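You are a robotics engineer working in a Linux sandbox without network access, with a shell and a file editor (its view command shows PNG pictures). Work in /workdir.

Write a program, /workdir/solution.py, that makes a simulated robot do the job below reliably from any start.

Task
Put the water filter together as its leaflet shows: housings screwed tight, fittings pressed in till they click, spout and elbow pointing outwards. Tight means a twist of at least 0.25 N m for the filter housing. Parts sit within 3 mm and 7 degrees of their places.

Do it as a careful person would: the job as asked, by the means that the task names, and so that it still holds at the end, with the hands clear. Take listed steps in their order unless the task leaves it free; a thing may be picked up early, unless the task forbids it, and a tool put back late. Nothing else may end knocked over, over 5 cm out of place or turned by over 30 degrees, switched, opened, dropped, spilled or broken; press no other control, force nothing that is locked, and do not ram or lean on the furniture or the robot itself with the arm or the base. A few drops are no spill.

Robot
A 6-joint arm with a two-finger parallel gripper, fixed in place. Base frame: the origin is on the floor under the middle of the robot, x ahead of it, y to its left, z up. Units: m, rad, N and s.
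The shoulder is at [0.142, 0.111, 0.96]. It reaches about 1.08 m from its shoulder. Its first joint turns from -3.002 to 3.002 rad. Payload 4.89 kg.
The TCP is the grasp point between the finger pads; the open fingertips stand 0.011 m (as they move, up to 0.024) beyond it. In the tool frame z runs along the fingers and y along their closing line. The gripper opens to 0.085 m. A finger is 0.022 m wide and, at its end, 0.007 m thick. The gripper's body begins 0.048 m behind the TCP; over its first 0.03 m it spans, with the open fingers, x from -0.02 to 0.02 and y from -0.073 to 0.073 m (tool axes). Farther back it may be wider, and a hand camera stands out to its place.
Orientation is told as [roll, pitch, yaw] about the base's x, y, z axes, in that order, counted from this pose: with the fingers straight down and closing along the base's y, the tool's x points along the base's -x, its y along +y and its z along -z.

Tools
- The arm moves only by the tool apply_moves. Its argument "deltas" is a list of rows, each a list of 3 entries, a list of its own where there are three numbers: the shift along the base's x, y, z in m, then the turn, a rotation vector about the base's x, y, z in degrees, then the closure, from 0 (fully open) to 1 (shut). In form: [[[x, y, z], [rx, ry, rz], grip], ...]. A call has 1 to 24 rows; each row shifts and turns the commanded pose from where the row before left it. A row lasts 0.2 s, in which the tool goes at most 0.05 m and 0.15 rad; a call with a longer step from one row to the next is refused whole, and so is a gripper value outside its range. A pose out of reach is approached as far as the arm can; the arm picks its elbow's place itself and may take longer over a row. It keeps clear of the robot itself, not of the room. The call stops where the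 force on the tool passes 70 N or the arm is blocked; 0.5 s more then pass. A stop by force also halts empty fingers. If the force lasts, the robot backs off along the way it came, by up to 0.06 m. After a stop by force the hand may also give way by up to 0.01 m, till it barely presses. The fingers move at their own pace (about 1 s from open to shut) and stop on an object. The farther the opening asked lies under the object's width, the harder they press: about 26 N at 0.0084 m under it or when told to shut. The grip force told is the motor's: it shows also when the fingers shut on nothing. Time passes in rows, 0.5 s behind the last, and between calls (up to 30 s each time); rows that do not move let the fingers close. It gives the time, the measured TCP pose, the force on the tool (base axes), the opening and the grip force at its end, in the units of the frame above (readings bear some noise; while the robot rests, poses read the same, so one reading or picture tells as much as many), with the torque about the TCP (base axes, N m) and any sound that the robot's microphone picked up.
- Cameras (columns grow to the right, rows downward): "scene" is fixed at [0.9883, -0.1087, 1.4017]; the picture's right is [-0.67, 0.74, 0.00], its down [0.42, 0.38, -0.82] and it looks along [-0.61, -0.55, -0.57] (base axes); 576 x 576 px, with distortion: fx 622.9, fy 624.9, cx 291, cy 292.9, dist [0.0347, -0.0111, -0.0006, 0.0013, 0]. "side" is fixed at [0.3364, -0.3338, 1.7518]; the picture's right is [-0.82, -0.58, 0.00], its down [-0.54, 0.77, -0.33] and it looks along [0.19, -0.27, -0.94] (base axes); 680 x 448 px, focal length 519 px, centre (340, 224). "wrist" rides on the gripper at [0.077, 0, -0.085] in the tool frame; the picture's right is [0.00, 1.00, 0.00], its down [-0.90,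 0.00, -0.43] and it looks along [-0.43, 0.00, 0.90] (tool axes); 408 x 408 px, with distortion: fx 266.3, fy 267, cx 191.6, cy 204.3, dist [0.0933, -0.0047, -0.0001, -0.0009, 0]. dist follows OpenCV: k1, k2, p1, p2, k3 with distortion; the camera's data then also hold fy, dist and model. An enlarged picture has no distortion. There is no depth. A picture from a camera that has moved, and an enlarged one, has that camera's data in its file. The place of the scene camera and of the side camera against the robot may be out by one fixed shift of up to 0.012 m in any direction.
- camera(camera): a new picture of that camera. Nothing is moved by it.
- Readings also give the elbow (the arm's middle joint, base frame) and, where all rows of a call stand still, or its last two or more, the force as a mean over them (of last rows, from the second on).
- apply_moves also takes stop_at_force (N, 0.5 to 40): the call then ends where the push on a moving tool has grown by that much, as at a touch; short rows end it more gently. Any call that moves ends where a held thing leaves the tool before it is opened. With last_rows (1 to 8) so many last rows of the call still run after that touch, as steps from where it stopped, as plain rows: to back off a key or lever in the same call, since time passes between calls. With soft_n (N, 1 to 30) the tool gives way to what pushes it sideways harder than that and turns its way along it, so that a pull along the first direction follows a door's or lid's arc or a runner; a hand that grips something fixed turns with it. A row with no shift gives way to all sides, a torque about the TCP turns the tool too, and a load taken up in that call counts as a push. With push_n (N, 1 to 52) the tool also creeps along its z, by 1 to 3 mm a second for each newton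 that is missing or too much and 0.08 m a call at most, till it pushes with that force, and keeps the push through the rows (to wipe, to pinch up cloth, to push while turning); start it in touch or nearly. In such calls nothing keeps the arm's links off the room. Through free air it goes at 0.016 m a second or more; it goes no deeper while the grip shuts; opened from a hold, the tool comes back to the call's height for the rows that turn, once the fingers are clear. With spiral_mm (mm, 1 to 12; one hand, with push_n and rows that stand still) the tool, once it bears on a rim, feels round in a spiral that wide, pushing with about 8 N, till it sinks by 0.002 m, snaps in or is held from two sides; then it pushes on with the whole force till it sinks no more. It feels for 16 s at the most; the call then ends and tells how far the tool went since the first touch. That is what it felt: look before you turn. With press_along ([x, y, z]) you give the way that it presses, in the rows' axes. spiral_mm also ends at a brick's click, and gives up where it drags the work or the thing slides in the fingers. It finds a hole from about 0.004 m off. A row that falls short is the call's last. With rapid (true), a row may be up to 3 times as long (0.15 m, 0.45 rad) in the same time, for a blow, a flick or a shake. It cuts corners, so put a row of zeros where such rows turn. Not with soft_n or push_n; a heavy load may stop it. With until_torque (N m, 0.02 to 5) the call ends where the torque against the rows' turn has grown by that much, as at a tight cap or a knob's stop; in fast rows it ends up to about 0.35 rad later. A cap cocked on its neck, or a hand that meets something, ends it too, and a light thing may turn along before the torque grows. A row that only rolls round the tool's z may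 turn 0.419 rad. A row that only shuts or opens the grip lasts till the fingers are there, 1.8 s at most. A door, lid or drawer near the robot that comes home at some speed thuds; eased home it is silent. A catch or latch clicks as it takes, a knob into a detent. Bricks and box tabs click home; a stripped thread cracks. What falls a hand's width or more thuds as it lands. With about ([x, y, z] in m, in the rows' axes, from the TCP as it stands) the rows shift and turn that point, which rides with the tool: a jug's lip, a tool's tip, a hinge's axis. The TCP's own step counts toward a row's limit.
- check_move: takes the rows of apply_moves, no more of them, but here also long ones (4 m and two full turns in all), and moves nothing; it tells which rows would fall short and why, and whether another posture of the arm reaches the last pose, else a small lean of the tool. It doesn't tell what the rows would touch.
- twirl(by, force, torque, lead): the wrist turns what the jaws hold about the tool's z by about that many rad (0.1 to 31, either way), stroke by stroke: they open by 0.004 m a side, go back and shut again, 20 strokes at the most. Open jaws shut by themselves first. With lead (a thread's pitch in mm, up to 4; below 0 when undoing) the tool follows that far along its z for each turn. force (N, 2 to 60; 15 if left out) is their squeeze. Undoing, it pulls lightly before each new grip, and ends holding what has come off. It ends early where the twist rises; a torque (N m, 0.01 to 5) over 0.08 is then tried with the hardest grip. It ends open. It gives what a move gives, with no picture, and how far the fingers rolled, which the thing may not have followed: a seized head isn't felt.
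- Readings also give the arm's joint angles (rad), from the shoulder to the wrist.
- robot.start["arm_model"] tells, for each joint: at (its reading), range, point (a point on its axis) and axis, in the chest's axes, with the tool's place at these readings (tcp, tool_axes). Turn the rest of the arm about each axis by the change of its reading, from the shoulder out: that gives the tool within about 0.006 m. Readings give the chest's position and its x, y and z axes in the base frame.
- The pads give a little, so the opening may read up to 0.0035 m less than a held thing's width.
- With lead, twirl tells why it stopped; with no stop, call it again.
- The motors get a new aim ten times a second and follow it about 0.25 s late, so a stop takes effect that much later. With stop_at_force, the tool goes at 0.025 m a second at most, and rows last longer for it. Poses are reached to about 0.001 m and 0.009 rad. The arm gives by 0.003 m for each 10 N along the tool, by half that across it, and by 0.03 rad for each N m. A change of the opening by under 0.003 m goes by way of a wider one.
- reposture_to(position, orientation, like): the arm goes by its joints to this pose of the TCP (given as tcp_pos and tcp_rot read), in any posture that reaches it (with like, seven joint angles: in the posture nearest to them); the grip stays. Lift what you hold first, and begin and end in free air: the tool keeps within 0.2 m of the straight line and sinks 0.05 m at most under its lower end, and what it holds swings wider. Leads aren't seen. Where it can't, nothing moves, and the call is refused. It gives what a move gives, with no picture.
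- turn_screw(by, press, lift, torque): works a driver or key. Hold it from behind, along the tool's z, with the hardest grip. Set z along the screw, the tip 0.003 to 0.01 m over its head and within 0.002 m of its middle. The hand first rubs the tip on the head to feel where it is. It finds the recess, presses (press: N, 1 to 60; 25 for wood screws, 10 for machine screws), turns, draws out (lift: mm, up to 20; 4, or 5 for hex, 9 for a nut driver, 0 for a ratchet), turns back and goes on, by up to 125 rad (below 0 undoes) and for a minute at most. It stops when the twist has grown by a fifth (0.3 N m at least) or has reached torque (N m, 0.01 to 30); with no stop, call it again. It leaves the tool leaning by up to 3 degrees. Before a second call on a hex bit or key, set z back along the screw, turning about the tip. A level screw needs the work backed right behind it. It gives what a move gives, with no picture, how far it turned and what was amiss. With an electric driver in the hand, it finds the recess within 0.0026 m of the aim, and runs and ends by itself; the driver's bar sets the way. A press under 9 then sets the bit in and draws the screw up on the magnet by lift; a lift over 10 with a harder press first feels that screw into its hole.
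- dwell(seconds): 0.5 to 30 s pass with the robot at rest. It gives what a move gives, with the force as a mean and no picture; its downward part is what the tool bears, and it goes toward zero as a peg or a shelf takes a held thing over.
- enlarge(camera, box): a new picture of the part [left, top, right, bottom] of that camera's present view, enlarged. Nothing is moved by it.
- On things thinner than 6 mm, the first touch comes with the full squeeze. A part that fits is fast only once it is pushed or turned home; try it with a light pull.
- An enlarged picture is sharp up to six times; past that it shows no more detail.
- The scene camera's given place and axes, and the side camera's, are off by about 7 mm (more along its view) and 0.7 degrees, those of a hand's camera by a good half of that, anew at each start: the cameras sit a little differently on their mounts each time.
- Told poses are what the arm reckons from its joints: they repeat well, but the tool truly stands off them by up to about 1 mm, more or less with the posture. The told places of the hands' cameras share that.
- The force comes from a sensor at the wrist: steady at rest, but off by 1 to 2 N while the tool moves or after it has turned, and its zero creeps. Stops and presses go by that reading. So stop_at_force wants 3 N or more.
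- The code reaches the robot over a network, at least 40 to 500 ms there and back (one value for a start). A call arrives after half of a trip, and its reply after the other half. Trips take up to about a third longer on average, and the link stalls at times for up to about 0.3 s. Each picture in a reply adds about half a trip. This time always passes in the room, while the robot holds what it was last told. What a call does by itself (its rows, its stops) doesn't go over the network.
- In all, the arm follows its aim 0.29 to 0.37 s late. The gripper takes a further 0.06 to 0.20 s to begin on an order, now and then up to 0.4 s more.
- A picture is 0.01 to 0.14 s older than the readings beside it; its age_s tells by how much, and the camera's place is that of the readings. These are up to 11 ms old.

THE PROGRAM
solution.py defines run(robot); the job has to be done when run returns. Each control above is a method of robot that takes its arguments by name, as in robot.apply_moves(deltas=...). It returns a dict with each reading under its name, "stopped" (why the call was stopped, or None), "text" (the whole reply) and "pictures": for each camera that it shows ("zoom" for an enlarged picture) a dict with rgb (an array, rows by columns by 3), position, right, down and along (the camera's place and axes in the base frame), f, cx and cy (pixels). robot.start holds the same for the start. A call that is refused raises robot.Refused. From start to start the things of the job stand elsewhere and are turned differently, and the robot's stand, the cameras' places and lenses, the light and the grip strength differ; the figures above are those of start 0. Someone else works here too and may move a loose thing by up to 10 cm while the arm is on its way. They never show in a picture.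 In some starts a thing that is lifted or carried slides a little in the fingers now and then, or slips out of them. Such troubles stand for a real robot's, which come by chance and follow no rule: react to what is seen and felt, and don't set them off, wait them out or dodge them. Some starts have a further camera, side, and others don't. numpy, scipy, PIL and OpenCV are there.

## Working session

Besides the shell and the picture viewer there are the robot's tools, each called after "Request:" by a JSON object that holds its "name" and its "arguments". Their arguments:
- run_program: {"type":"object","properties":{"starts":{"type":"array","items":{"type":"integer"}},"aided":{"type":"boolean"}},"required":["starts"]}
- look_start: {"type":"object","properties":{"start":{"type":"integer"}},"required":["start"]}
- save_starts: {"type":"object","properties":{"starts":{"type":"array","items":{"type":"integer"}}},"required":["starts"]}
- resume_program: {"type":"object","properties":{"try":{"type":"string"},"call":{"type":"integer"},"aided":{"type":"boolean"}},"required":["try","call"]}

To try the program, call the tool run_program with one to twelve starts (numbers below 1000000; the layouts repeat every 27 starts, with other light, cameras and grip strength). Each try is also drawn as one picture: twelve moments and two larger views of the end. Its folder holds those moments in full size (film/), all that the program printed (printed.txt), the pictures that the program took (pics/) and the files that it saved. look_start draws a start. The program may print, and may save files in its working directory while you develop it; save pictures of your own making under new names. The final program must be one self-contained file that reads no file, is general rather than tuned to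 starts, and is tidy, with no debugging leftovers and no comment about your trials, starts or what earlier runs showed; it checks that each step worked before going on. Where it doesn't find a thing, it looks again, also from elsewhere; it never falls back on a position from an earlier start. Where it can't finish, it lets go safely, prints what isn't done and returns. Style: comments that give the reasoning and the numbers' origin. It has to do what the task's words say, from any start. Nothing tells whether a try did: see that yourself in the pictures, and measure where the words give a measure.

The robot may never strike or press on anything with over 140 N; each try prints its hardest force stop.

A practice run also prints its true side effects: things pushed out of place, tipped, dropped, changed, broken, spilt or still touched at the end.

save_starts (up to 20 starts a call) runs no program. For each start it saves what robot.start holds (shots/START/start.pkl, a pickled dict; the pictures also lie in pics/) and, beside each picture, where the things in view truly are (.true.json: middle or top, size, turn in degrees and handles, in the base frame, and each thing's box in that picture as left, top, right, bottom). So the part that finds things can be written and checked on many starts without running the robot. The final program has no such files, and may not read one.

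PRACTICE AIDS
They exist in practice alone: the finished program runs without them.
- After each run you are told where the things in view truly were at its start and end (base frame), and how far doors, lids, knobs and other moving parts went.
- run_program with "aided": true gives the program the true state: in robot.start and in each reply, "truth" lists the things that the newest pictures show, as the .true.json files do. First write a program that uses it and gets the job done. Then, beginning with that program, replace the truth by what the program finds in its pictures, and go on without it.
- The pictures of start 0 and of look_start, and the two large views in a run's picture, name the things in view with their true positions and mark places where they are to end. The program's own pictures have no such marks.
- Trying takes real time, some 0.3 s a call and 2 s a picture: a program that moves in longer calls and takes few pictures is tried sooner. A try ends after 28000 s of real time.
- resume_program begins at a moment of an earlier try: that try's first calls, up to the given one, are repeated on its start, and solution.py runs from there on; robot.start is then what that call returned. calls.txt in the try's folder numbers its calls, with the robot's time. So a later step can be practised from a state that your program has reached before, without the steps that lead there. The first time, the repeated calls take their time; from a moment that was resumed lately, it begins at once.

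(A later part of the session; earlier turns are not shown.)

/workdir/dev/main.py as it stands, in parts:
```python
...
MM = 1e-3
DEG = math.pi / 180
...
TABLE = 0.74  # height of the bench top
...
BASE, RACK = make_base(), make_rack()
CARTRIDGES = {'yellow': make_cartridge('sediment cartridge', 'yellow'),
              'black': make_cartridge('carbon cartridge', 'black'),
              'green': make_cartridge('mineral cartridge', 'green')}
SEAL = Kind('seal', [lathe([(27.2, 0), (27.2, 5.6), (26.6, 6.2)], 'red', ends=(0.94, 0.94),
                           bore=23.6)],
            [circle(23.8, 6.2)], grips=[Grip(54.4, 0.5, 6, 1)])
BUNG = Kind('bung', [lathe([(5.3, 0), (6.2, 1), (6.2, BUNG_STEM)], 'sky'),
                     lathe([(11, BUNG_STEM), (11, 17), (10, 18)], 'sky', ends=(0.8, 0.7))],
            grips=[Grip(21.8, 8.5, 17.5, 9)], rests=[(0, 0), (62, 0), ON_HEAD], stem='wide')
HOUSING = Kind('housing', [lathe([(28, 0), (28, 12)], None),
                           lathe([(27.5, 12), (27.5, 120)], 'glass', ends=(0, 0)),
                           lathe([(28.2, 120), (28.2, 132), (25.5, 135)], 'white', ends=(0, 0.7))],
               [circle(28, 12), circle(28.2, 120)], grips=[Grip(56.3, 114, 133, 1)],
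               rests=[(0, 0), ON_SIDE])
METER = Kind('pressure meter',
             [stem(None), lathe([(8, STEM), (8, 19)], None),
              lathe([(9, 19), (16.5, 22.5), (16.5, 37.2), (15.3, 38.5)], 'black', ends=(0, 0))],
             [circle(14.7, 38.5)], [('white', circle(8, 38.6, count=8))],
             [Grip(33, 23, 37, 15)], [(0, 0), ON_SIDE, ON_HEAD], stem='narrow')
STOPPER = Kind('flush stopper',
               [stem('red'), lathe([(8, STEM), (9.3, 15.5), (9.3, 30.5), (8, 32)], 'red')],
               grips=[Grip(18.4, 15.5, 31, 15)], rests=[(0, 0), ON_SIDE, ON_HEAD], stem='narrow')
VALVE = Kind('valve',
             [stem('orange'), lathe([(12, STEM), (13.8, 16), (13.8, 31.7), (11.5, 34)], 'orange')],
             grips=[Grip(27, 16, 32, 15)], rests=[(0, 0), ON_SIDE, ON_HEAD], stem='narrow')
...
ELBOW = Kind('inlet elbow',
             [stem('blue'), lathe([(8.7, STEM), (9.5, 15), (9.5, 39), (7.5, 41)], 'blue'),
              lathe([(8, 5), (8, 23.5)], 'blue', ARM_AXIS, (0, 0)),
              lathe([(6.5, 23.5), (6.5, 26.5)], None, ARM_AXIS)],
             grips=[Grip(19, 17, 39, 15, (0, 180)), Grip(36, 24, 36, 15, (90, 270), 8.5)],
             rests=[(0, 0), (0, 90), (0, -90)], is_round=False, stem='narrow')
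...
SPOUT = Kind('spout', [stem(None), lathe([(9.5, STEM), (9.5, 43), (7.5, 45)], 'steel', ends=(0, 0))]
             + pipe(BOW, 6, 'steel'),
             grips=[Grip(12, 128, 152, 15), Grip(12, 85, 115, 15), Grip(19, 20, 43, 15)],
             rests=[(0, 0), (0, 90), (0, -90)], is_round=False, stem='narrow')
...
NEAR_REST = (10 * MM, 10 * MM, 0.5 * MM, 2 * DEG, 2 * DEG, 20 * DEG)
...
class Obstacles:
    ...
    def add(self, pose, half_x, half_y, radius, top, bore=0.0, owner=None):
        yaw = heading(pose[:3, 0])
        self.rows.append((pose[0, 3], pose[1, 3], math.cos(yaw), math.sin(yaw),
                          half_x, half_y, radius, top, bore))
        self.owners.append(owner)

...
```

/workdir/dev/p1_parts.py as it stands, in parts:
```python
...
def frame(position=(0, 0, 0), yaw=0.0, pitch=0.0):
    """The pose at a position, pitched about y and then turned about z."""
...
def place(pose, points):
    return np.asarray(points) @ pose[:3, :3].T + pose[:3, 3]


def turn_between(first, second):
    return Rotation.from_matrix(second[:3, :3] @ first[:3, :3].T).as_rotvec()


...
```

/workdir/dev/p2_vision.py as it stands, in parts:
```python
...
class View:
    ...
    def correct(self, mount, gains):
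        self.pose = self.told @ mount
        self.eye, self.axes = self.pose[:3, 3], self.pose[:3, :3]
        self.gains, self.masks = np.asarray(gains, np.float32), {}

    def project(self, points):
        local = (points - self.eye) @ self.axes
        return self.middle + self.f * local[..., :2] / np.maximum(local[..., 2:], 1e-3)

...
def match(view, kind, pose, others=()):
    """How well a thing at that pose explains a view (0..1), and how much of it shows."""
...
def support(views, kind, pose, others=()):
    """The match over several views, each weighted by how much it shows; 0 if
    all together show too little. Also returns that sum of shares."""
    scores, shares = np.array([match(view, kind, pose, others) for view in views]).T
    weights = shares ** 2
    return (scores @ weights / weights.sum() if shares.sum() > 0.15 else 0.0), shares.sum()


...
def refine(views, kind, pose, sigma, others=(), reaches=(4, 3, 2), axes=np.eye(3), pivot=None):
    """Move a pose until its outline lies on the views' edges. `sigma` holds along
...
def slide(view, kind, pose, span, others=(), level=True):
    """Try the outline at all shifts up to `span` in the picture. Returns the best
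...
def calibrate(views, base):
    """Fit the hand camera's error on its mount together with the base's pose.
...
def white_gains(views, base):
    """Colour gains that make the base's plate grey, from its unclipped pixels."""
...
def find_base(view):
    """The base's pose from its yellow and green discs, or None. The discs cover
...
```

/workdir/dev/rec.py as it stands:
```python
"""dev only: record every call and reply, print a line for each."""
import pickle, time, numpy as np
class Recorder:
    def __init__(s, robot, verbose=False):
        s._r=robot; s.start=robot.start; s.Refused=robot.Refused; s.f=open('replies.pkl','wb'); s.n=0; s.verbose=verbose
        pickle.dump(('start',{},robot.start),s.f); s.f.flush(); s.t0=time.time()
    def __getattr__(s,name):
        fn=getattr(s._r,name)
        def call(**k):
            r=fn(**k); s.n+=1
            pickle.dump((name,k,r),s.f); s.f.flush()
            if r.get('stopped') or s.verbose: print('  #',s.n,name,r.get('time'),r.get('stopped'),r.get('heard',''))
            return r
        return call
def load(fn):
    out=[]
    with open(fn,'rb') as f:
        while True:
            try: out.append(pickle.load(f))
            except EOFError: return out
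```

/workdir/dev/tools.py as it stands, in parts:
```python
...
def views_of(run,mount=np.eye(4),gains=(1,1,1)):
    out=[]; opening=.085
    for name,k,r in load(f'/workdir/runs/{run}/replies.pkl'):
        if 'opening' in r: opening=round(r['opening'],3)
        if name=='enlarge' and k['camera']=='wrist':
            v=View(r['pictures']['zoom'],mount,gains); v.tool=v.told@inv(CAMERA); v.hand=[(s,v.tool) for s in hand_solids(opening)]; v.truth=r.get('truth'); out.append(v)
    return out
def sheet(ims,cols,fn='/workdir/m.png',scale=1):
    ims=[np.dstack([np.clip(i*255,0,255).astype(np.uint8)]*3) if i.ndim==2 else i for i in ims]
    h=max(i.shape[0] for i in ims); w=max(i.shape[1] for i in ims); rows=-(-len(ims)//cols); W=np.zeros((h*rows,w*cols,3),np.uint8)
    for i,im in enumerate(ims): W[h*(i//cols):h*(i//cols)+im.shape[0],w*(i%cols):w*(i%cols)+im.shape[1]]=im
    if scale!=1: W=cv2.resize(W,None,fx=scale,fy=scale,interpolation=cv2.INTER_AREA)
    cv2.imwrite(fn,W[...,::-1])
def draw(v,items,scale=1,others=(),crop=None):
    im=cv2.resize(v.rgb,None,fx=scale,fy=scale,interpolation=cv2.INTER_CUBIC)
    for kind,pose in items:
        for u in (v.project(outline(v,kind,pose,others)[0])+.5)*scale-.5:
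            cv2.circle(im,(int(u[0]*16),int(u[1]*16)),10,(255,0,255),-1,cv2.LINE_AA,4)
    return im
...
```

Request:
{"name": "run_program", "arguments": {"starts": [0,1,2,3,5,6,8,9,10,11,14,15], "aided": true}}

```text
start 0: the program ran to its end; ended at 44 s after 46 calls; force stops 0; side effects: none; picture: runs/010_start0/film.png
truly, at the start (base frame, m): filter base middle [0.462, -0.661, 0.771], turned 1.0 degrees; housing seal middle [0.439, -0.829, 0.743], turned -57.0 degrees; sediment cartridge middle [0.626, -0.461, 0.789], turned -9.0 degrees; cartridge bung middle [0.538, -0.524, 0.749], turned 61.0 degrees; housing seal middle [0.35, -0.812, 0.743], turned -27.0 degrees; carbon cartridge middle [0.674, -0.726, 0.789], turned 112.0 degrees; cartridge bung middle [0.485, -0.821, 0.749], turned 136.0 degrees; housing seal middle [0.216, -0.825, 0.743], turned -139.0 degrees; mineral cartridge middle [0.733, -0.547, 0.789], turned -125.0 degrees; cartridge bung middle [0.297, -0.646, 0.749], turned -169.0 degrees; filter housing middle [0.135, -0.508, 0.809], turned -10.0 degrees; filter housing middle [0.204, -0.644, 0.809], turned 75.0 degrees; filter housing middle [0.226, -0.728, 0.809], turned -9.0 degrees; inlet elbow middle [0.639, -0.595, 0.749], turned -80.0 degrees; pressure meter middle [0.264, -0.56, 0.76], turned -112.0 degrees; flush stopper middle [0.287, -0.812, 0.756], turned 102.0 degrees
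truly, at the end (base frame, m): filter base middle [0.462, -0.661, 0.771], turned 1.0 degrees; housing seal middle [0.439, -0.829, 0.743], turned -57.0 degrees; sediment cartridge middle [0.626, -0.461, 0.789], turned -9.0 degrees; cartridge bung middle [0.538, -0.524, 0.749], turned 61.0 degrees; housing seal middle [0.35, -0.812, 0.743], turned -27.0 degrees; carbon cartridge middle [0.674, -0.726, 0.789], turned 112.0 degrees; cartridge bung middle [0.485, -0.821, 0.749], turned 136.0 degrees; housing seal middle [0.216, -0.825, 0.743], turned -139.0 degrees; mineral cartridge middle [0.733, -0.547, 0.789], turned -125.0 degrees; cartridge bung middle [0.297, -0.646, 0.749], turned -169.0 degrees; filter housing middle [0.135, -0.508, 0.809], turned -10.0 degrees; filter housing middle [0.204, -0.644, 0.809], turned 75.0 degrees; filter housing middle [0.226, -0.728, 0.809], turned -9.0 degrees; inlet elbow middle [0.639, -0.595, 0.749], turned -80.0 degrees; pressure meter middle [0.264, -0.56, 0.76], turned -112.0 degrees; flush stopper middle [0.287, -0.812, 0.756], turned 102.0 degrees
real 22:22:43
real 22:23:39 sim 42.3

start 1: the program ran to its end; ended at 59 s after 55 calls; force stops 0; side effects: none; picture: runs/010_start1/film.png
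truly, at the start (base frame, m): filter base middle [0.559, 0.507, 0.771], turned -88.0 degrees; housing seal middle [0.691, 0.583, 0.743], turned 170.0 degrees; sediment cartridge middle [0.523, 0.686, 0.789], turned 107.0 degrees; cartridge bung middle [0.55, 0.755, 0.749], turned -71.0 degrees; housing seal middle [0.701, 0.493, 0.743], turned 93.0 degrees; carbon cartridge middle [0.601, 0.698, 0.789], turned -174.0 degrees; cartridge bung middle [0.36, 0.742, 0.749], turned 150.0 degrees; housing seal middle [0.722, 0.338, 0.743], turned 175.0 degrees; mineral cartridge middle [0.426, 0.744, 0.789], turned 175.0 degrees; cartridge bung middle [0.677, 0.421, 0.749], turned -85.0 degrees; filter housing middle [0.476, 0.283, 0.809], turned -66.0 degrees; filter housing middle [0.38, 0.253, 0.809], turned -97.0 degrees; filter housing middle [0.623, 0.298, 0.809], turned -113.0 degrees; inlet elbow middle [0.34, 0.592, 0.749], turned 121.0 degrees; pressure meter middle [0.451, 0.356, 0.76], turned 15.0 degrees; flush stopper middle [0.334, 0.41, 0.756], turned 116.0 degrees
truly, at the end (base frame, m): filter base middle [0.559, 0.507, 0.771], turned -88.0 degrees; housing seal middle [0.691, 0.583, 0.743], turned 170.0 degrees; sediment cartridge middle [0.523, 0.686, 0.789], turned 107.0 degrees; cartridge bung middle [0.55, 0.755, 0.749], turned -71.0 degrees; housing seal middle [0.701, 0.493, 0.743], turned 93.0 degrees; carbon cartridge middle [0.601, 0.698, 0.789], turned -174.0 degrees; cartridge bung middle [0.36, 0.742, 0.749], turned 150.0 degrees; housing seal middle [0.722, 0.338, 0.743], turned 175.0 degrees; mineral cartridge middle [0.426, 0.744, 0.789], turned 175.0 degrees; cartridge bung middle [0.677, 0.421, 0.749], turned -85.0 degrees;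 filter housing middle [0.476, 0.283, 0.809], turned -66.0 degrees; filter housing middle [0.38, 0.253, 0.809], turned -97.0 degrees; filter housing middle [0.623, 0.298, 0.809], turned -113.0 degrees; inlet elbow middle [0.34, 0.592, 0.749], turned 121.0 degrees; pressure meter middle [0.451, 0.356, 0.76], turned 15.0 degrees; flush stopper middle [0.334, 0.41, 0.756], turned 116.0 degrees
real 22:21:46
real 22:23:05 sim 54.5

start 2: the program ran to its end; ended at 29 s after 46 calls; force stops 0; side effects: none; picture: runs/010_start2/film.png
truly, at the start (base frame, m): filter base middle [0.445, -0.65, 0.771], turned 180.0 degrees; housing seal middle [0.505, -0.831, 0.743], turned 113.0 degrees; sediment cartridge middle [0.63, -0.716, 0.789], turned 53.0 degrees; cartridge bung middle [0.721, -0.69, 0.749], turned 65.0 degrees; housing seal middle [0.402, -0.795, 0.743], turned 16.0 degrees; carbon cartridge middle [0.685, -0.549, 0.789], turned -131.0 degrees; cartridge bung middle [0.405, -0.436, 0.749], turned 126.0 degrees; housing seal middle [0.251, -0.833, 0.743], turned 87.0 degrees; mineral cartridge middle [0.698, -0.468, 0.789], turned -160.0 degrees; cartridge bung middle [0.491, -0.553, 0.749], turned 27.0 degrees; filter housing middle [0.2, -0.485, 0.809], turned -174.0 degrees; filter housing middle [0.219, -0.586, 0.809], turned -69.0 degrees; filter housing middle [0.171, -0.69, 0.809], turned -3.0 degrees; inlet elbow middle [0.243, -0.732, 0.749], turned -24.0 degrees; pressure meter middle [0.302, -0.766, 0.76], turned 37.0 degrees; flush stopper middle [0.604, -0.462, 0.763], turned 151.0 degrees
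truly, at the end (base frame, m): filter base middle [0.445, -0.65, 0.771], turned 180.0 degrees; housing seal middle [0.505, -0.831, 0.743], turned 113.0 degrees; sediment cartridge middle [0.63, -0.716, 0.789], turned 53.0 degrees; cartridge bung middle [0.721, -0.69, 0.749], turned 65.0 degrees; housing seal middle [0.402, -0.795, 0.743], turned 16.0 degrees; carbon cartridge middle [0.685, -0.549, 0.789], turned -131.0 degrees; cartridge bung middle [0.405, -0.436, 0.749], turned 126.0 degrees; housing seal middle [0.251, -0.833, 0.743], turned 87.0 degrees; mineral cartridge middle [0.698, -0.468, 0.789], turned -160.0 degrees; cartridge bung middle [0.491, -0.553, 0.749], turned 27.0 degrees; filter housing middle [0.2, -0.485, 0.809], turned -174.0 degrees; filter housing middle [0.219, -0.586, 0.809], turned -69.0 degrees; filter housing middle [0.171, -0.69, 0.809], turned -3.0 degrees; inlet elbow middle [0.243, -0.732, 0.749], turned -24.0 degrees; pressure meter middle [0.302, -0.766, 0.76], turned 37.0 degrees; flush stopper middle [0.604, -0.462, 0.763], turned 151.0 degrees
real 22:22:48
real 22:23:33 sim 28.1

start 3: the program ran to its end; ended at 42 s after 48 calls; force stops 0; side effects: none; picture: runs/010_start3/film.png
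truly, at the start (base frame, m): filter base middle [0.441, -0.571, 0.771], turned 1.0 degrees; housing seal middle [0.508, -0.767, 0.743], turned 73.0 degrees; sediment cartridge middle [0.713, -0.677, 0.789], turned -43.0 degrees; cartridge bung middle [0.54, -0.704, 0.749], turned -6.0 degrees; housing seal middle [0.423, -0.745, 0.743], turned 178.0 degrees; carbon cartridge middle [0.665, -0.575, 0.789], turned -129.0 degrees; cartridge bung middle [0.492, -0.7, 0.749], turned -58.0 degrees; housing seal middle [0.637, -0.67, 0.743], turned 86.0 degrees; mineral cartridge middle [0.669, -0.476, 0.789], turned 130.0 degrees; cartridge bung middle [0.427, -0.73, 0.749], turned -12.0 degrees; filter housing middle [0.24, -0.515, 0.809], turned -180.0 degrees; filter housing middle [0.237, -0.611, 0.809], turned 7.0 degrees; filter housing middle [0.261, -0.769, 0.809], turned 150.0 degrees; inlet elbow middle [0.586, -0.392, 0.749], turned 37.0 degrees; pressure meter middle [0.7, -0.398, 0.76], turned 54.0 degrees; flush stopper middle [0.178, -0.627, 0.756], turned 95.0 degrees
truly, at the end (base frame, m): filter base middle [0.441, -0.571, 0.771], turned 1.0 degrees; housing seal middle [0.508, -0.767, 0.743], turned 73.0 degrees; sediment cartridge middle [0.713, -0.677, 0.789], turned -43.0 degrees; cartridge bung middle [0.54, -0.704, 0.749], turned -6.0 degrees; housing seal middle [0.423, -0.745, 0.743], turned 178.0 degrees; carbon cartridge middle [0.665, -0.575, 0.789], turned -129.0 degrees; cartridge bung middle [0.492, -0.7, 0.749], turned -58.0 degrees; housing seal middle [0.637, -0.67, 0.743], turned 86.0 degrees; mineral cartridge middle [0.669, -0.476, 0.789], turned 130.0 degrees; cartridge bung middle [0.427, -0.73, 0.749], turned -12.0 degrees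; filter housing middle [0.24, -0.515, 0.809], turned -180.0 degrees; filter housing middle [0.237, -0.611, 0.809], turned 7.0 degrees; filter housing middle [0.261, -0.769, 0.809], turned 150.0 degrees; inlet elbow middle [0.586, -0.392, 0.749], turned 37.0 degrees; pressure meter middle [0.7, -0.398, 0.76], turned 54.0 degrees; flush stopper middle [0.178, -0.627, 0.756], turned 95.0 degrees
real 22:21:46
real 22:22:52 sim 40.7

start 5: the program ran to its end; ended at 53 s after 48 calls; force stops 0; side effects: none; picture: runs/010_start5/film.png
truly, at the start (base frame, m): filter base middle [0.559, 0.439, 0.771], turned 88.0 degrees; housing seal middle [0.714, 0.549, 0.743], turned 115.0 degrees; sediment cartridge middle [0.612, 0.621, 0.789], turned 122.0 degrees; cartridge bung middle [0.634, 0.682, 0.749], turned 73.0 degrees; housing seal middle [0.706, 0.434, 0.743], turned -106.0 degrees; carbon cartridge middle [0.482, 0.612, 0.789], turned -177.0 degrees; cartridge bung middle [0.719, 0.434, 0.749], turned -98.0 degrees; housing seal middle [0.697, 0.35, 0.743], turned -165.0 degrees; mineral cartridge middle [0.511, 0.738, 0.789], turned -102.0 degrees; cartridge bung middle [0.452, 0.458, 0.749], turned 8.0 degrees; filter housing middle [0.515, 0.245, 0.809], turned -112.0 degrees; filter housing middle [0.612, 0.223, 0.809], turned 156.0 degrees; filter housing middle [0.728, 0.233, 0.809], turned -173.0 degrees; inlet elbow middle [0.451, 0.389, 0.749], turned 148.0 degrees; pressure meter middle [0.398, 0.199, 0.76], turned 118.0 degrees; flush stopper middle [0.444, 0.289, 0.756], turned -118.0 degrees
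truly, at the end (base frame, m): filter base middle [0.559, 0.439, 0.771], turned 88.0 degrees; housing seal middle [0.714, 0.549, 0.743], turned 115.0 degrees; sediment cartridge middle [0.612, 0.621, 0.789], turned 122.0 degrees; cartridge bung middle [0.634, 0.682, 0.749], turned 73.0 degrees; housing seal middle [0.706, 0.434, 0.743], turned -106.0 degrees; carbon cartridge middle [0.482, 0.612, 0.789], turned -177.0 degrees; cartridge bung middle [0.719, 0.434, 0.749], turned -98.0 degrees; housing seal middle [0.697, 0.35, 0.743], turned -165.0 degrees; mineral cartridge middle [0.511, 0.738, 0.789], turned -102.0 degrees; cartridge bung middle [0.452, 0.458, 0.749], turned 8.0 degrees; filter housing middle [0.515, 0.245, 0.809], turned -112.0 degrees; filter housing middle [0.612, 0.223, 0.809], turned 156.0 degrees; filter housing middle [0.728, 0.233, 0.809], turned -173.0 degrees; inlet elbow middle [0.451, 0.389, 0.749], turned 148.0 degrees; pressure meter middle [0.398, 0.199, 0.76], turned 118.0 degrees; flush stopper middle [0.444, 0.289, 0.756], turned -118.0 degrees
real 22:22:15
real 22:23:25 sim 50.5

start 6: the program ran to its end; ended at 55 s after 45 calls; force stops 0; side effects: none; picture: runs/010_start6/film.png
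truly, at the start (base frame, m): filter base middle [0.486, -0.603, 0.771], turned -179.0 degrees; housing seal middle [0.491, -0.751, 0.743], turned -113.0 degrees; sediment cartridge middle [0.526, -0.497, 0.789], turned -94.0 degrees; cartridge bung middle [0.502, -0.383, 0.749], turned 31.0 degrees; housing seal middle [0.398, -0.743, 0.743], turned 140.0 degrees; carbon cartridge middle [0.772, -0.776, 0.789], turned -39.0 degrees; cartridge bung middle [0.627, -0.438, 0.761], turned -102.0 degrees; housing seal middle [0.258, -0.77, 0.743], turned -60.0 degrees; mineral cartridge middle [0.752, -0.517, 0.789], turned 120.0 degrees; cartridge bung middle [0.361, -0.407, 0.749], turned -77.0 degrees; filter housing middle [0.28, -0.558, 0.809], turned 179.0 degrees; filter housing middle [0.218, -0.65, 0.809], turned 163.0 degrees; filter housing middle [0.173, -0.466, 0.809], turned -160.0 degrees; inlet elbow middle [0.688, -0.479, 0.749], turned 124.0 degrees; pressure meter middle [0.303, -0.684, 0.76], turned -33.0 degrees; flush stopper middle [0.297, -0.504, 0.756], turned -169.0 degrees
truly, at the end (base frame, m): filter base middle [0.486, -0.603, 0.771], turned -179.0 degrees; housing seal middle [0.491, -0.751, 0.743], turned -113.0 degrees; sediment cartridge middle [0.526, -0.497, 0.789], turned -94.0 degrees; cartridge bung middle [0.502, -0.383, 0.749], turned 31.0 degrees; housing seal middle [0.398, -0.743, 0.743], turned 140.0 degrees; carbon cartridge middle [0.772, -0.776, 0.789], turned -39.0 degrees; cartridge bung middle [0.627, -0.438, 0.761], turned -102.0 degrees; housing seal middle [0.258, -0.77, 0.743], turned -60.0 degrees; mineral cartridge middle [0.752, -0.517, 0.789], turned 120.0 degrees; cartridge bung middle [0.361, -0.407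, 0.749], turned -77.0 degrees; filter housing middle [0.28, -0.558, 0.809], turned 179.0 degrees; filter housing middle [0.218, -0.65, 0.809], turned 163.0 degrees; filter housing middle [0.173, -0.466, 0.809], turned -160.0 degrees; inlet elbow middle [0.688, -0.479, 0.749], turned 124.0 degrees; pressure meter middle [0.303, -0.684, 0.76], turned -33.0 degrees; flush stopper middle [0.297, -0.504, 0.756], turned -169.0 degrees
real 22:22:51
real 22:23:48 sim 49.4

start 8: the program ran to its end; ended at 50 s after 44 calls; force stops 0; side effects: none; picture: runs/010_start8/film.png
truly, at the start (base frame, m): filter base middle [0.547, 0.476, 0.771], turned 91.0 degrees; housing seal middle [0.535, 0.671, 0.743], turned 52.0 degrees; sediment cartridge middle [0.653, 0.466, 0.789], turned -87.0 degrees; cartridge bung middle [0.468, 0.709, 0.749], turned -47.0 degrees; housing seal middle [0.695, 0.384, 0.743], turned -136.0 degrees; carbon cartridge middle [0.666, 0.719, 0.789], turned -161.0 degrees; cartridge bung middle [0.431, 0.338, 0.749], turned 133.0 degrees; housing seal middle [0.719, 0.292, 0.743], turned 100.0 degrees; mineral cartridge middle [0.385, 0.733, 0.789], turned 32.0 degrees; cartridge bung middle [0.332, 0.295, 0.749], turned -139.0 degrees; filter housing middle [0.459, 0.2, 0.809], turned -124.0 degrees; filter housing middle [0.564, 0.162, 0.809], turned -137.0 degrees; filter housing middle [0.785, 0.21, 0.809], turned 174.0 degrees; inlet elbow middle [0.498, 0.305, 0.749], turned -156.0 degrees; pressure meter middle [0.331, 0.398, 0.76], turned 102.0 degrees; flush stopper middle [0.444, 0.26, 0.749], turned -112.0 degrees
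truly, at the end (base frame, m): filter base middle [0.547, 0.476, 0.771], turned 91.0 degrees; housing seal middle [0.535, 0.671, 0.743], turned 52.0 degrees; sediment cartridge middle [0.653, 0.466, 0.789], turned -87.0 degrees; cartridge bung middle [0.468, 0.709, 0.749], turned -47.0 degrees; housing seal middle [0.695, 0.384, 0.743], turned -136.0 degrees; carbon cartridge middle [0.666, 0.719, 0.789], turned -161.0 degrees; cartridge bung middle [0.431, 0.338, 0.749], turned 133.0 degrees; housing seal middle [0.719, 0.292, 0.743], turned 100.0 degrees; mineral cartridge middle [0.385, 0.733, 0.789], turned 32.0 degrees; cartridge bung middle [0.332, 0.295, 0.749], turned -139.0 degrees; filter housing middle [0.459, 0.2, 0.809], turned -124.0 degrees; filter housing middle [0.564, 0.162, 0.809], turned -137.0 degrees; filter housing middle [0.785, 0.21, 0.809], turned 174.0 degrees; inlet elbow middle [0.498, 0.305, 0.749], turned -156.0 degrees; pressure meter middle [0.331, 0.398, 0.76], turned 102.0 degrees; flush stopper middle [0.444, 0.26, 0.749], turned -112.0 degrees
real 22:22:13
real 22:23:18 sim 44.9

start 9: the program ran to its end; ended at 45 s after 46 calls; force stops 0; side effects: none; picture: runs/010_start9/film.png
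truly, at the start (base frame, m): filter base middle [0.5, -0.343, 0.771], turned -135.0 degrees; housing seal middle [0.633, -0.382, 0.743], turned -15.0 degrees; sediment cartridge middle [0.557, -0.071, 0.789], turned 25.0 degrees; cartridge bung middle [0.742, -0.229, 0.749], turned 86.0 degrees; housing seal middle [0.574, -0.442, 0.743], turned -143.0 degrees; carbon cartridge middle [0.661, -0.14, 0.789], turned -106.0 degrees; cartridge bung middle [0.728, -0.169, 0.749], turned 89.0 degrees; housing seal middle [0.544, -0.555, 0.743], turned -144.0 degrees; mineral cartridge middle [0.842, -0.276, 0.789], turned 51.0 degrees; cartridge bung middle [0.326, -0.228, 0.749], turned -54.0 degrees; filter housing middle [0.214, -0.418, 0.809], turned 107.0 degrees; filter housing middle [0.333, -0.454, 0.809], turned -56.0 degrees; filter housing middle [0.477, -0.613, 0.809], turned 140.0 degrees; inlet elbow middle [0.497, -0.175, 0.749], turned 4.0 degrees; pressure meter middle [0.321, -0.355, 0.76], turned -109.0 degrees; flush stopper middle [0.471, -0.237, 0.756], turned 12.0 degrees
truly, at the end (base frame, m): filter base middle [0.5, -0.343, 0.771], turned -135.0 degrees; housing seal middle [0.633, -0.382, 0.743], turned -15.0 degrees; sediment cartridge middle [0.557, -0.071, 0.789], turned 25.0 degrees; cartridge bung middle [0.742, -0.229, 0.749], turned 86.0 degrees; housing seal middle [0.574, -0.442, 0.743], turned -143.0 degrees; carbon cartridge middle [0.661, -0.14, 0.789], turned -106.0 degrees; cartridge bung middle [0.728, -0.169, 0.749], turned 89.0 degrees; housing seal middle [0.544, -0.555, 0.743], turned -144.0 degrees; mineral cartridge middle [0.842, -0.276, 0.789], turned 51.0 degrees; cartridge bung middle [0.326, -0.228, 0.749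], turned -54.0 degrees; filter housing middle [0.214, -0.418, 0.809], turned 107.0 degrees; filter housing middle [0.333, -0.454, 0.809], turned -56.0 degrees; filter housing middle [0.477, -0.613, 0.809], turned 140.0 degrees; inlet elbow middle [0.497, -0.175, 0.749], turned 4.0 degrees; pressure meter middle [0.321, -0.355, 0.76], turned -109.0 degrees; flush stopper middle [0.471, -0.237, 0.756], turned 12.0 degrees
real 22:22:12
real 22:23:20 sim 40.6

start 10: the program ran to its end; ended at 29 s after 43 calls; force stops 0; side effects: none; picture: runs/010_start10/film.png
truly, at the start (base frame, m): filter base middle [0.454, -0.636, 0.771], turned -177.0 degrees; housing seal middle [0.536, -0.806, 0.743], turned 174.0 degrees; sediment cartridge middle [0.721, -0.717, 0.789], turned -92.0 degrees; cartridge bung middle [0.719, -0.554, 0.749], turned -103.0 degrees; housing seal middle [0.462, -0.783, 0.743], turned -178.0 degrees; carbon cartridge middle [0.656, -0.682, 0.789], turned -154.0 degrees; cartridge bung middle [0.28, -0.58, 0.749], turned -123.0 degrees; housing seal middle [0.24, -0.826, 0.743], turned -21.0 degrees; mineral cartridge middle [0.669, -0.589, 0.789], turned 2.0 degrees; cartridge bung middle [0.475, -0.789, 0.75], turned 29.0 degrees; filter housing middle [0.212, -0.541, 0.809], turned 112.0 degrees; filter housing middle [0.207, -0.636, 0.809], turned -5.0 degrees; filter housing middle [0.336, -0.805, 0.809], turned 57.0 degrees; inlet elbow middle [0.427, -0.775, 0.75], turned -106.0 degrees; pressure meter middle [0.256, -0.463, 0.76], turned 119.0 degrees; flush stopper middle [0.222, -0.738, 0.756], turned 166.0 degrees
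truly, at the end (base frame, m): filter base middle [0.454, -0.636, 0.771], turned -177.0 degrees; housing seal middle [0.536, -0.806, 0.743], turned 174.0 degrees; sediment cartridge middle [0.721, -0.717, 0.789], turned -92.0 degrees; cartridge bung middle [0.719, -0.554, 0.749], turned -103.0 degrees; housing seal middle [0.462, -0.783, 0.743], turned -178.0 degrees; carbon cartridge middle [0.656, -0.682, 0.789], turned -154.0 degrees; cartridge bung middle [0.28, -0.58, 0.749], turned -123.0 degrees; housing seal middle [0.24, -0.826, 0.743], turned -21.0 degrees; mineral cartridge middle [0.669, -0.589, 0.789], turned 2.0 degrees; cartridge bung middle [0.475, -0.789, 0.75], turned 29.0 degrees; filter housing middle [0.212, -0.541, 0.809], turned 112.0 degrees; filter housing middle [0.207, -0.636, 0.809], turned -5.0 degrees; filter housing middle [0.336, -0.805, 0.809], turned 57.0 degrees; inlet elbow middle [0.427, -0.775, 0.75], turned -106.0 degrees; pressure meter middle [0.256, -0.463, 0.76], turned 119.0 degrees; flush stopper middle [0.222, -0.738, 0.756], turned 166.0 degrees
real 22:21:49
real 22:22:36 sim 28.3

start 11: the program ran to its end; ended at 46 s after 48 calls; force stops 0; side effects: none; picture: runs/010_start11/film.png
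truly, at the start (base frame, m): filter base middle [0.483, -0.62, 0.771], turned -176.0 degrees; housing seal middle [0.617, -0.78, 0.743], turned 100.0 degrees; sediment cartridge middle [0.803, -0.497, 0.789], turned -87.0 degrees; cartridge bung middle [0.698, -0.509, 0.749], turned 131.0 degrees; housing seal middle [0.511, -0.786, 0.743], turned -175.0 degrees; carbon cartridge middle [0.672, -0.656, 0.789], turned -60.0 degrees; cartridge bung middle [0.291, -0.399, 0.749], turned 132.0 degrees; housing seal middle [0.427, -0.785, 0.743], turned 0.0 degrees; mineral cartridge middle [0.75, -0.614, 0.789], turned 95.0 degrees; cartridge bung middle [0.581, -0.395, 0.749], turned 59.0 degrees; filter housing middle [0.264, -0.476, 0.809], turned 10.0 degrees; filter housing middle [0.283, -0.66, 0.809], turned 150.0 degrees; filter housing middle [0.321, -0.771, 0.809], turned -97.0 degrees; inlet elbow middle [0.368, -0.488, 0.749], turned -29.0 degrees; pressure meter middle [0.555, -0.472, 0.76], turned -176.0 degrees; flush stopper middle [0.264, -0.579, 0.756], turned -30.0 degrees
truly, at the end (base frame, m): filter base middle [0.483, -0.62, 0.771], turned -176.0 degrees; housing seal middle [0.617, -0.78, 0.743], turned 100.0 degrees; sediment cartridge middle [0.803, -0.497, 0.789], turned -87.0 degrees; cartridge bung middle [0.698, -0.509, 0.749], turned 131.0 degrees; housing seal middle [0.511, -0.786, 0.743], turned -175.0 degrees; carbon cartridge middle [0.672, -0.656, 0.789], turned -60.0 degrees; cartridge bung middle [0.291, -0.399, 0.749], turned 132.0 degrees; housing seal middle [0.427, -0.785, 0.743], turned 0.0 degrees; mineral cartridge middle [0.75, -0.614, 0.789], turned 95.0 degrees; cartridge bung middle [0.581, -0.395, 0.749],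 turned 59.0 degrees; filter housing middle [0.264, -0.476, 0.809], turned 10.0 degrees; filter housing middle [0.283, -0.66, 0.809], turned 150.0 degrees; filter housing middle [0.321, -0.771, 0.809], turned -97.0 degrees; inlet elbow middle [0.368, -0.488, 0.749], turned -29.0 degrees; pressure meter middle [0.555, -0.472, 0.76], turned -176.0 degrees; flush stopper middle [0.264, -0.579, 0.756], turned -30.0 degrees
real 22:22:43
real 22:23:40 sim 44.7

start 14: the program ran to its end; ended at 35 s after 43 calls; force stops 0; side effects: none; picture: runs/010_start14/film.png
truly, at the start (base frame, m): filter base middle [0.407, -0.709, 0.771], turned -74.0 degrees; housing seal middle [0.564, -0.823, 0.743], turned -16.0 degrees; sediment cartridge middle [0.557, -0.565, 0.789], turned 3.0 degrees; cartridge bung middle [0.61, -0.456, 0.749], turned 81.0 degrees; housing seal middle [0.718, -0.728, 0.743], turned -5.0 degrees; carbon cartridge middle [0.579, -0.625, 0.789], turned 163.0 degrees; cartridge bung middle [0.579, -0.7, 0.749], turned 63.0 degrees; housing seal middle [0.248, -0.886, 0.743], turned -48.0 degrees; mineral cartridge middle [0.646, -0.679, 0.789], turned -47.0 degrees; cartridge bung middle [0.711, -0.573, 0.749], turned 115.0 degrees; filter housing middle [0.244, -0.563, 0.809], turned -176.0 degrees; filter housing middle [0.25, -0.656, 0.809], turned 95.0 degrees; filter housing middle [0.242, -0.755, 0.809], turned 1.0 degrees; inlet elbow middle [0.348, -0.441, 0.749], turned 74.0 degrees; pressure meter middle [0.204, -0.488, 0.76], turned 135.0 degrees; flush stopper middle [0.432, -0.432, 0.756], turned 2.0 degrees
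truly, at the end (base frame, m): filter base middle [0.407, -0.709, 0.771], turned -74.0 degrees; housing seal middle [0.564, -0.823, 0.743], turned -16.0 degrees; sediment cartridge middle [0.557, -0.565, 0.789], turned 3.0 degrees; cartridge bung middle [0.61, -0.456, 0.749], turned 81.0 degrees; housing seal middle [0.718, -0.728, 0.743], turned -5.0 degrees; carbon cartridge middle [0.579, -0.625, 0.789], turned 163.0 degrees; cartridge bung middle [0.579, -0.7, 0.749], turned 63.0 degrees; housing seal middle [0.248, -0.886, 0.743], turned -48.0 degrees; mineral cartridge middle [0.646, -0.679, 0.789], turned -47.0 degrees; cartridge bung middle [0.711, -0.573, 0.749], turned 115.0 degrees; filter housing middle [0.244, -0.563, 0.809], turned -176.0 degrees; filter housing middle [0.25, -0.656, 0.809], turned 95.0 degrees; filter housing middle [0.242, -0.755, 0.809], turned 1.0 degrees; inlet elbow middle [0.348, -0.441, 0.749], turned 74.0 degrees; pressure meter middle [0.204, -0.488, 0.76], turned 135.0 degrees; flush stopper middle [0.432, -0.432, 0.756], turned 2.0 degrees
real 22:22:18
real 22:23:14 sim 33.0

start 15: the program ran to its end; ended at 32 s after 48 calls; force stops 0; side effects: none; picture: runs/010_start15/film.png
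truly, at the start (base frame, m): filter base middle [0.647, 0.426, 0.771], turned -86.0 degrees; housing seal middle [0.777, 0.537, 0.743], turned -100.0 degrees; sediment cartridge middle [0.625, 0.635, 0.789], turned 73.0 degrees; cartridge bung middle [0.536, 0.721, 0.749], turned -145.0 degrees; housing seal middle [0.772, 0.449, 0.743], turned -92.0 degrees; carbon cartridge middle [0.69, 0.709, 0.789], turned 57.0 degrees; cartridge bung middle [0.478, 0.654, 0.749], turned -144.0 degrees; housing seal middle [0.798, 0.362, 0.743], turned -96.0 degrees; mineral cartridge middle [0.553, 0.618, 0.789], turned 121.0 degrees; cartridge bung middle [0.744, 0.589, 0.749], turned 1.0 degrees; filter housing middle [0.455, 0.213, 0.809], turned -105.0 degrees; filter housing middle [0.807, 0.253, 0.809], turned -126.0 degrees; filter housing middle [0.656, 0.221, 0.809], turned -141.0 degrees; inlet elbow middle [0.572, 0.233, 0.749], turned 125.0 degrees; pressure meter middle [0.434, 0.39, 0.76], turned 171.0 degrees; flush stopper middle [0.434, 0.555, 0.756], turned -107.0 degrees
truly, at the end (base frame, m): filter base middle [0.647, 0.426, 0.771], turned -86.0 degrees; housing seal middle [0.777, 0.537, 0.743], turned -100.0 degrees; sediment cartridge middle [0.625, 0.635, 0.789], turned 73.0 degrees; cartridge bung middle [0.536, 0.721, 0.749], turned -145.0 degrees; housing seal middle [0.772, 0.449, 0.743], turned -92.0 degrees; carbon cartridge middle [0.69, 0.709, 0.789], turned 57.0 degrees; cartridge bung middle [0.478, 0.654, 0.749], turned -144.0 degrees; housing seal middle [0.798, 0.362, 0.743], turned -96.0 degrees; mineral cartridge middle [0.553, 0.618, 0.789], turned 121.0 degrees; cartridge bung middle [0.744, 0.589, 0.749], turned 1.0 degrees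; filter housing middle [0.455, 0.213, 0.809], turned -105.0 degrees; filter housing middle [0.807, 0.253, 0.809], turned -126.0 degrees; filter housing middle [0.656, 0.221, 0.809], turned -141.0 degrees; inlet elbow middle [0.572, 0.233, 0.749], turned 125.0 degrees; pressure meter middle [0.434, 0.39, 0.76], turned 171.0 degrees; flush stopper middle [0.434, 0.555, 0.756], turned -107.0 degrees
real 22:21:46
real 22:22:42 sim 30.9
```

```bash
cd /workdir; cut -c1-330 runs/010_start1/check.txt | head -50; python3 - <<'EOF'
import sys; sys.path.insert(0,'/workdir/dev')
from tools import *
cal={}
for n in (0,1,2,3,5,6,8,9,10,11,14,15):
    V=views_of(f'010_start{n}')
    W=[v for v in V if v.f<300]
    b=find_base(W[0]); t=time.time()
    mount,base=calibrate(W,b)
    g=white_gains(W,base)
    for v in W: v.correct(mount,g)
    tb=[x for x in V[0].truth if x['name']=='filter base'][0]
    cal[n]=(mount,g,base)
    print(n,len(W),len(V),'mount',np.round(mount[:3,3]*1e3,1),np.round(turn_between(np.eye(4),mount)/DEG,2),'base err',np.round((base[:2,3]-tb['centre'][:2])*1e3,1),'match',np.round([match(v,BASE,base)[0] for v in W],2),np.round(g,2),round(time.time()-t,1))
pickle.dump(cal,open('/workdir/dev/cal010.pkl','wb'))
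EOF
```

```text
== 1 -0.45 2.0
would fall short: row 7, 8, 9, 10, 11, 12, 13, 14, 15, 16, 17, 18, 19, 20, 21, 22, 23, 24 (row 7: the arm would meet the robot's body; short by 0.015 m and 0.0 rad; another posture of the arm reaches the last pose)
== 1 -0.3 1.9
would fall short: row 9, 10, 11, 12, 13, 14, 15, 16, 17, 18, 19, 20, 21, 22, 23, 24 (row 9: the arm would meet the robot's body; short by 0.005 m and 0.0 rad; another posture of the arm reaches the last pose)
== 1 -0.15 1.8
would fall short: row 18, 19, 20, 21, 22, 23, 24 (row 18: the arm would meet the robot's body; short by 0.013 m and 0.0 rad; another posture of the arm reaches the last pose)
== 1 0 1.7
would fall short: row 22, 23, 24 (row 22: the arm would meet the robot's body; short by 0.021 m and 0.0 rad; another posture of the arm reaches the last pose)
== 1 0.2 1.9
every row is in reach
== 1 0.3 2.35
every row is in reach
== -1 -0.45 2.0
would fall short: row 21, 22, 23, 24 (row 21: the arm would meet the robot's body; short by 0.035 m and 0.0 rad; another posture of the arm reaches the last pose)
== -1 -0.3 1.9
would fall short: row 20, 21, 22, 23, 24 (row 20: the arm would meet the robot's body; short by 0.021 m and 0.0 rad; another posture of the arm reaches the last pose)
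== -1 -0.15 1.8
would fall short: row 21, 22, 23, 24 (row 21: the arm would meet the robot's body; short by 0.029 m and 0.0 rad; another posture of the arm reaches the last pose)
== -1 0 1.7
would fall short: row 22, 23, 24 (row 22: the arm would meet the robot's body; short by 0.05 m and 0.0 rad; another posture of the arm reaches the last pose)
== -1 0.2 1.9
would fall short: row 22, 23, 24 (row 22: the arm would meet the robot's body; short by 0.055 m and 0.0 rad; no clear posture reaches the last pose from here)
== -1 0.3 2.35
would fall short: row 21, 22, 23, 24 (row 21: the arm would meet the robot's body; short by 0.011 m and 0.0 rad; no clear posture reaches the last pose from here)
0 8 38 mount [ 1.6 -0.8  0.5] [-0.14 -0.18 -0.15] base err [-1.5 -0.3] match [0.74 0.79 0.61 0.65 0.46 0.66 0.61 0.75] [0.92 0.99 1.11] 0.5
1 8 35 mount [ 6.4 -1.5 -7. ] [-0.11  0.07  0.12] base err [ 0.1 -0.7] match [0.53 0.54 0.64 0.71 0.58 0.59 0.6  0.7 ] [0.93 0.99 1.1 ] 0.5
2 8 38 mount [0.9 0.  0.6] [-0.41 -0.26 -0.06] base err [-0.2  0.9] match [0.76 0.51 0.47 0.58 0.35 0.6  0.57 0.62] [0.89 0.99 1.16] 0.5
3 8 39 mount [-4.   3.7 -1.1] [-0.36 -0.28 -0.02] base err [-0.1 -1.1] match [0.64 0.45 0.8  0.35 0.32 0.12 0.51 0.57] [0.95 0.98 1.08] 0.4
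5 8 39 mount [  1.   -2.4 -11.4] [-0.36 -0.02 -0.36] base err [0.3 1.8] match [0.47 0.43 0.52 0.34 0.45 0.34 0.42 0.61] [0.94 1.   1.07] 0.4
6 8 37 mount [1.  5.1 3.4] [ 0.43 -0.12  0.14] base err [0.8 0.8] match [0.77 0.47 0.64 0.67 0.5  0.62 0.61 0.66] [0.87 0.99 1.18] 0.5
8 8 36 mount [-0.6  1.7  2.9] [-0.08 -0.35 -0.36] base err [-0.7 -0.1] match [0.66 0.64 0.69 0.66 0.51 0.61 0.63 0.69] [0.98 0.99 1.04] 0.4
9 8 38 mount [-1.6 -3.   1.5] [ 0.16 -0.31 -0.05] base err [-0.3 -1.2] match [0.55 0.51 0.51 0.6  0.6  0.54 0.58 0.59] [0.93 1.   1.08] 0.5
10 8 35 mount [3.  3.2 1.5] [-0.02  0.17 -0.1 ] base err [ 0.1 -0.3] match [0.65 0.49 0.58 0.57 0.53 0.55 0.55 0.66] [1.03 0.99 0.98] 0.5
11 8 38 mount [-2.   0.9  3. ] [-0.06 -0.1   0.04] base err [0.2 0.7] match [0.64 0.52 0.78 0.7  0.46 0.65 0.56 0.63] [0.96 0.98 1.07] 0.4
14 8 35 mount [4.4 2.8 1.2] [ 0.01 -0.74 -0.05] base err [ 0.6 -0.7] match [0.65 0.44 0.   0.67 0.49 0.43 0.45 0.61] [0.93 0.98 1.11] 0.4
15 8 40 mount [-4.7  1.5 -0.1] [-0.   -0.08  0.66] base err [-0.5 -1.7] match [0.76 0.52 0.64 0.68 0.47 0.59 0.56 0.69] [0.91 1.   1.11] 0.5
```

```bash
cd /workdir && cat >> dev/tools.py <<'EOF'
KINDS={k.name:k for k in list(CARTRIDGES.values())+[SEAL,BUNG,METER,STOPPER,VALVE,ELBOW,SPOUT,BASE]}
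KINDS.update({'housing seal':SEAL,'cartridge bung':BUNG,'filter housing':HOUSING})
STARTS=(0,1,2,3,5,6,8,9,10,11,14,15)
def calibrated(n):
    mount,g,base=pickle.load(open('/workdir/dev/cal010.pkl','rb'))[n]
    V=views_of(f'010_start{n}',mount,g)
    T=load(f'/workdir/runs/010_start{n}/replies.pkl')[0][2]['truth']
    return V,base,T
def zooms(V,c):
    return [v for v in V if v.f>400 and norm(v.project(np.array(c))-v.size/2)<60]
EOF
python3 - <<'EOF'
import sys; sys.path.insert(0,'/workdir/dev')
from tools import *
ims=[]
for n in (1,10):
    V,base,T=calibrated(n); done=set()
    for t in T:
        k=KINDS[t['name']]
        if k is BASE or k in done or t['name'][:3] in('min',): continue
        Z=zooms(V,t['centre'])
        if not Z: continue
        done.add(k)
        rests=[k.rests[0]] if t['tilt']<10 else k.rests[1:]
        best=None
        for r in rests:
            for yaw in ([0] if t['tilt']<10 else range(0,360,20)):
                p=frame((*t['centre'][:2],TABLE),yaw*DEG)@r
                p=slide(Z[0],k,p,5*MM)[1]
                p=refine(Z,k,p,NEAR_REST,reaches=(8,5,3,2)); s=support(Z,k,p)[0]
                if best is None or s>best[0]: best=(s,p)
        print(n,k.name,len(Z),round(best[0],2),np.round((place(best[1],k.centre)-t['centre'])*1e3,1))
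        im=draw(Z[0],[(k,best[1])]); h=130 if k.radius<.03 else 200
        ims.append(cv2.resize(im[204-h:204+h,204-h:204+h],(330,330),interpolation=cv2.INTER_AREA if h>165 else cv2.INTER_CUBIC))
sheet(ims,4)
EOF
```

```text
1 seal 2 0.78 [ 0.3 -0.9  0.8]
1 sediment cartridge 2 0.73 [ 0.3  0.3 -0.1]
1 bung 2 0.73 [ 0.1 -0.5  1.2]
1 carbon cartridge 1 0.77 [-0.5 -1.1 -0.9]
1 housing 1 0.41 [-0.1  0.1 -1.4]
1 inlet elbow 2 0.49 [1.3 0.9 1.1]
1 pressure meter 2 0.75 [-0.1 -0.6 -0.9]
10 seal 1 0.71 [ 0.7 -0.5  0. ]
10 sediment cartridge 2 0.68 [-0.7 -3.5 -0.8]
10 bung 2 0.88 [ 0.4 -1.1  2.1]
10 carbon cartridge 2 0.68 [ 0.1 -1.6 -0.7]
10 housing 2 0.42 [ 0.8  4.8 -0.9]
10 inlet elbow 1 0.69 [-0.6 -1.2 -0.4]
10 pressure meter 1 0.78 [ 0.6 -0.6 -0.8]
10 flush stopper 2 0.65 [-0.8 -1.2  1.2]
```

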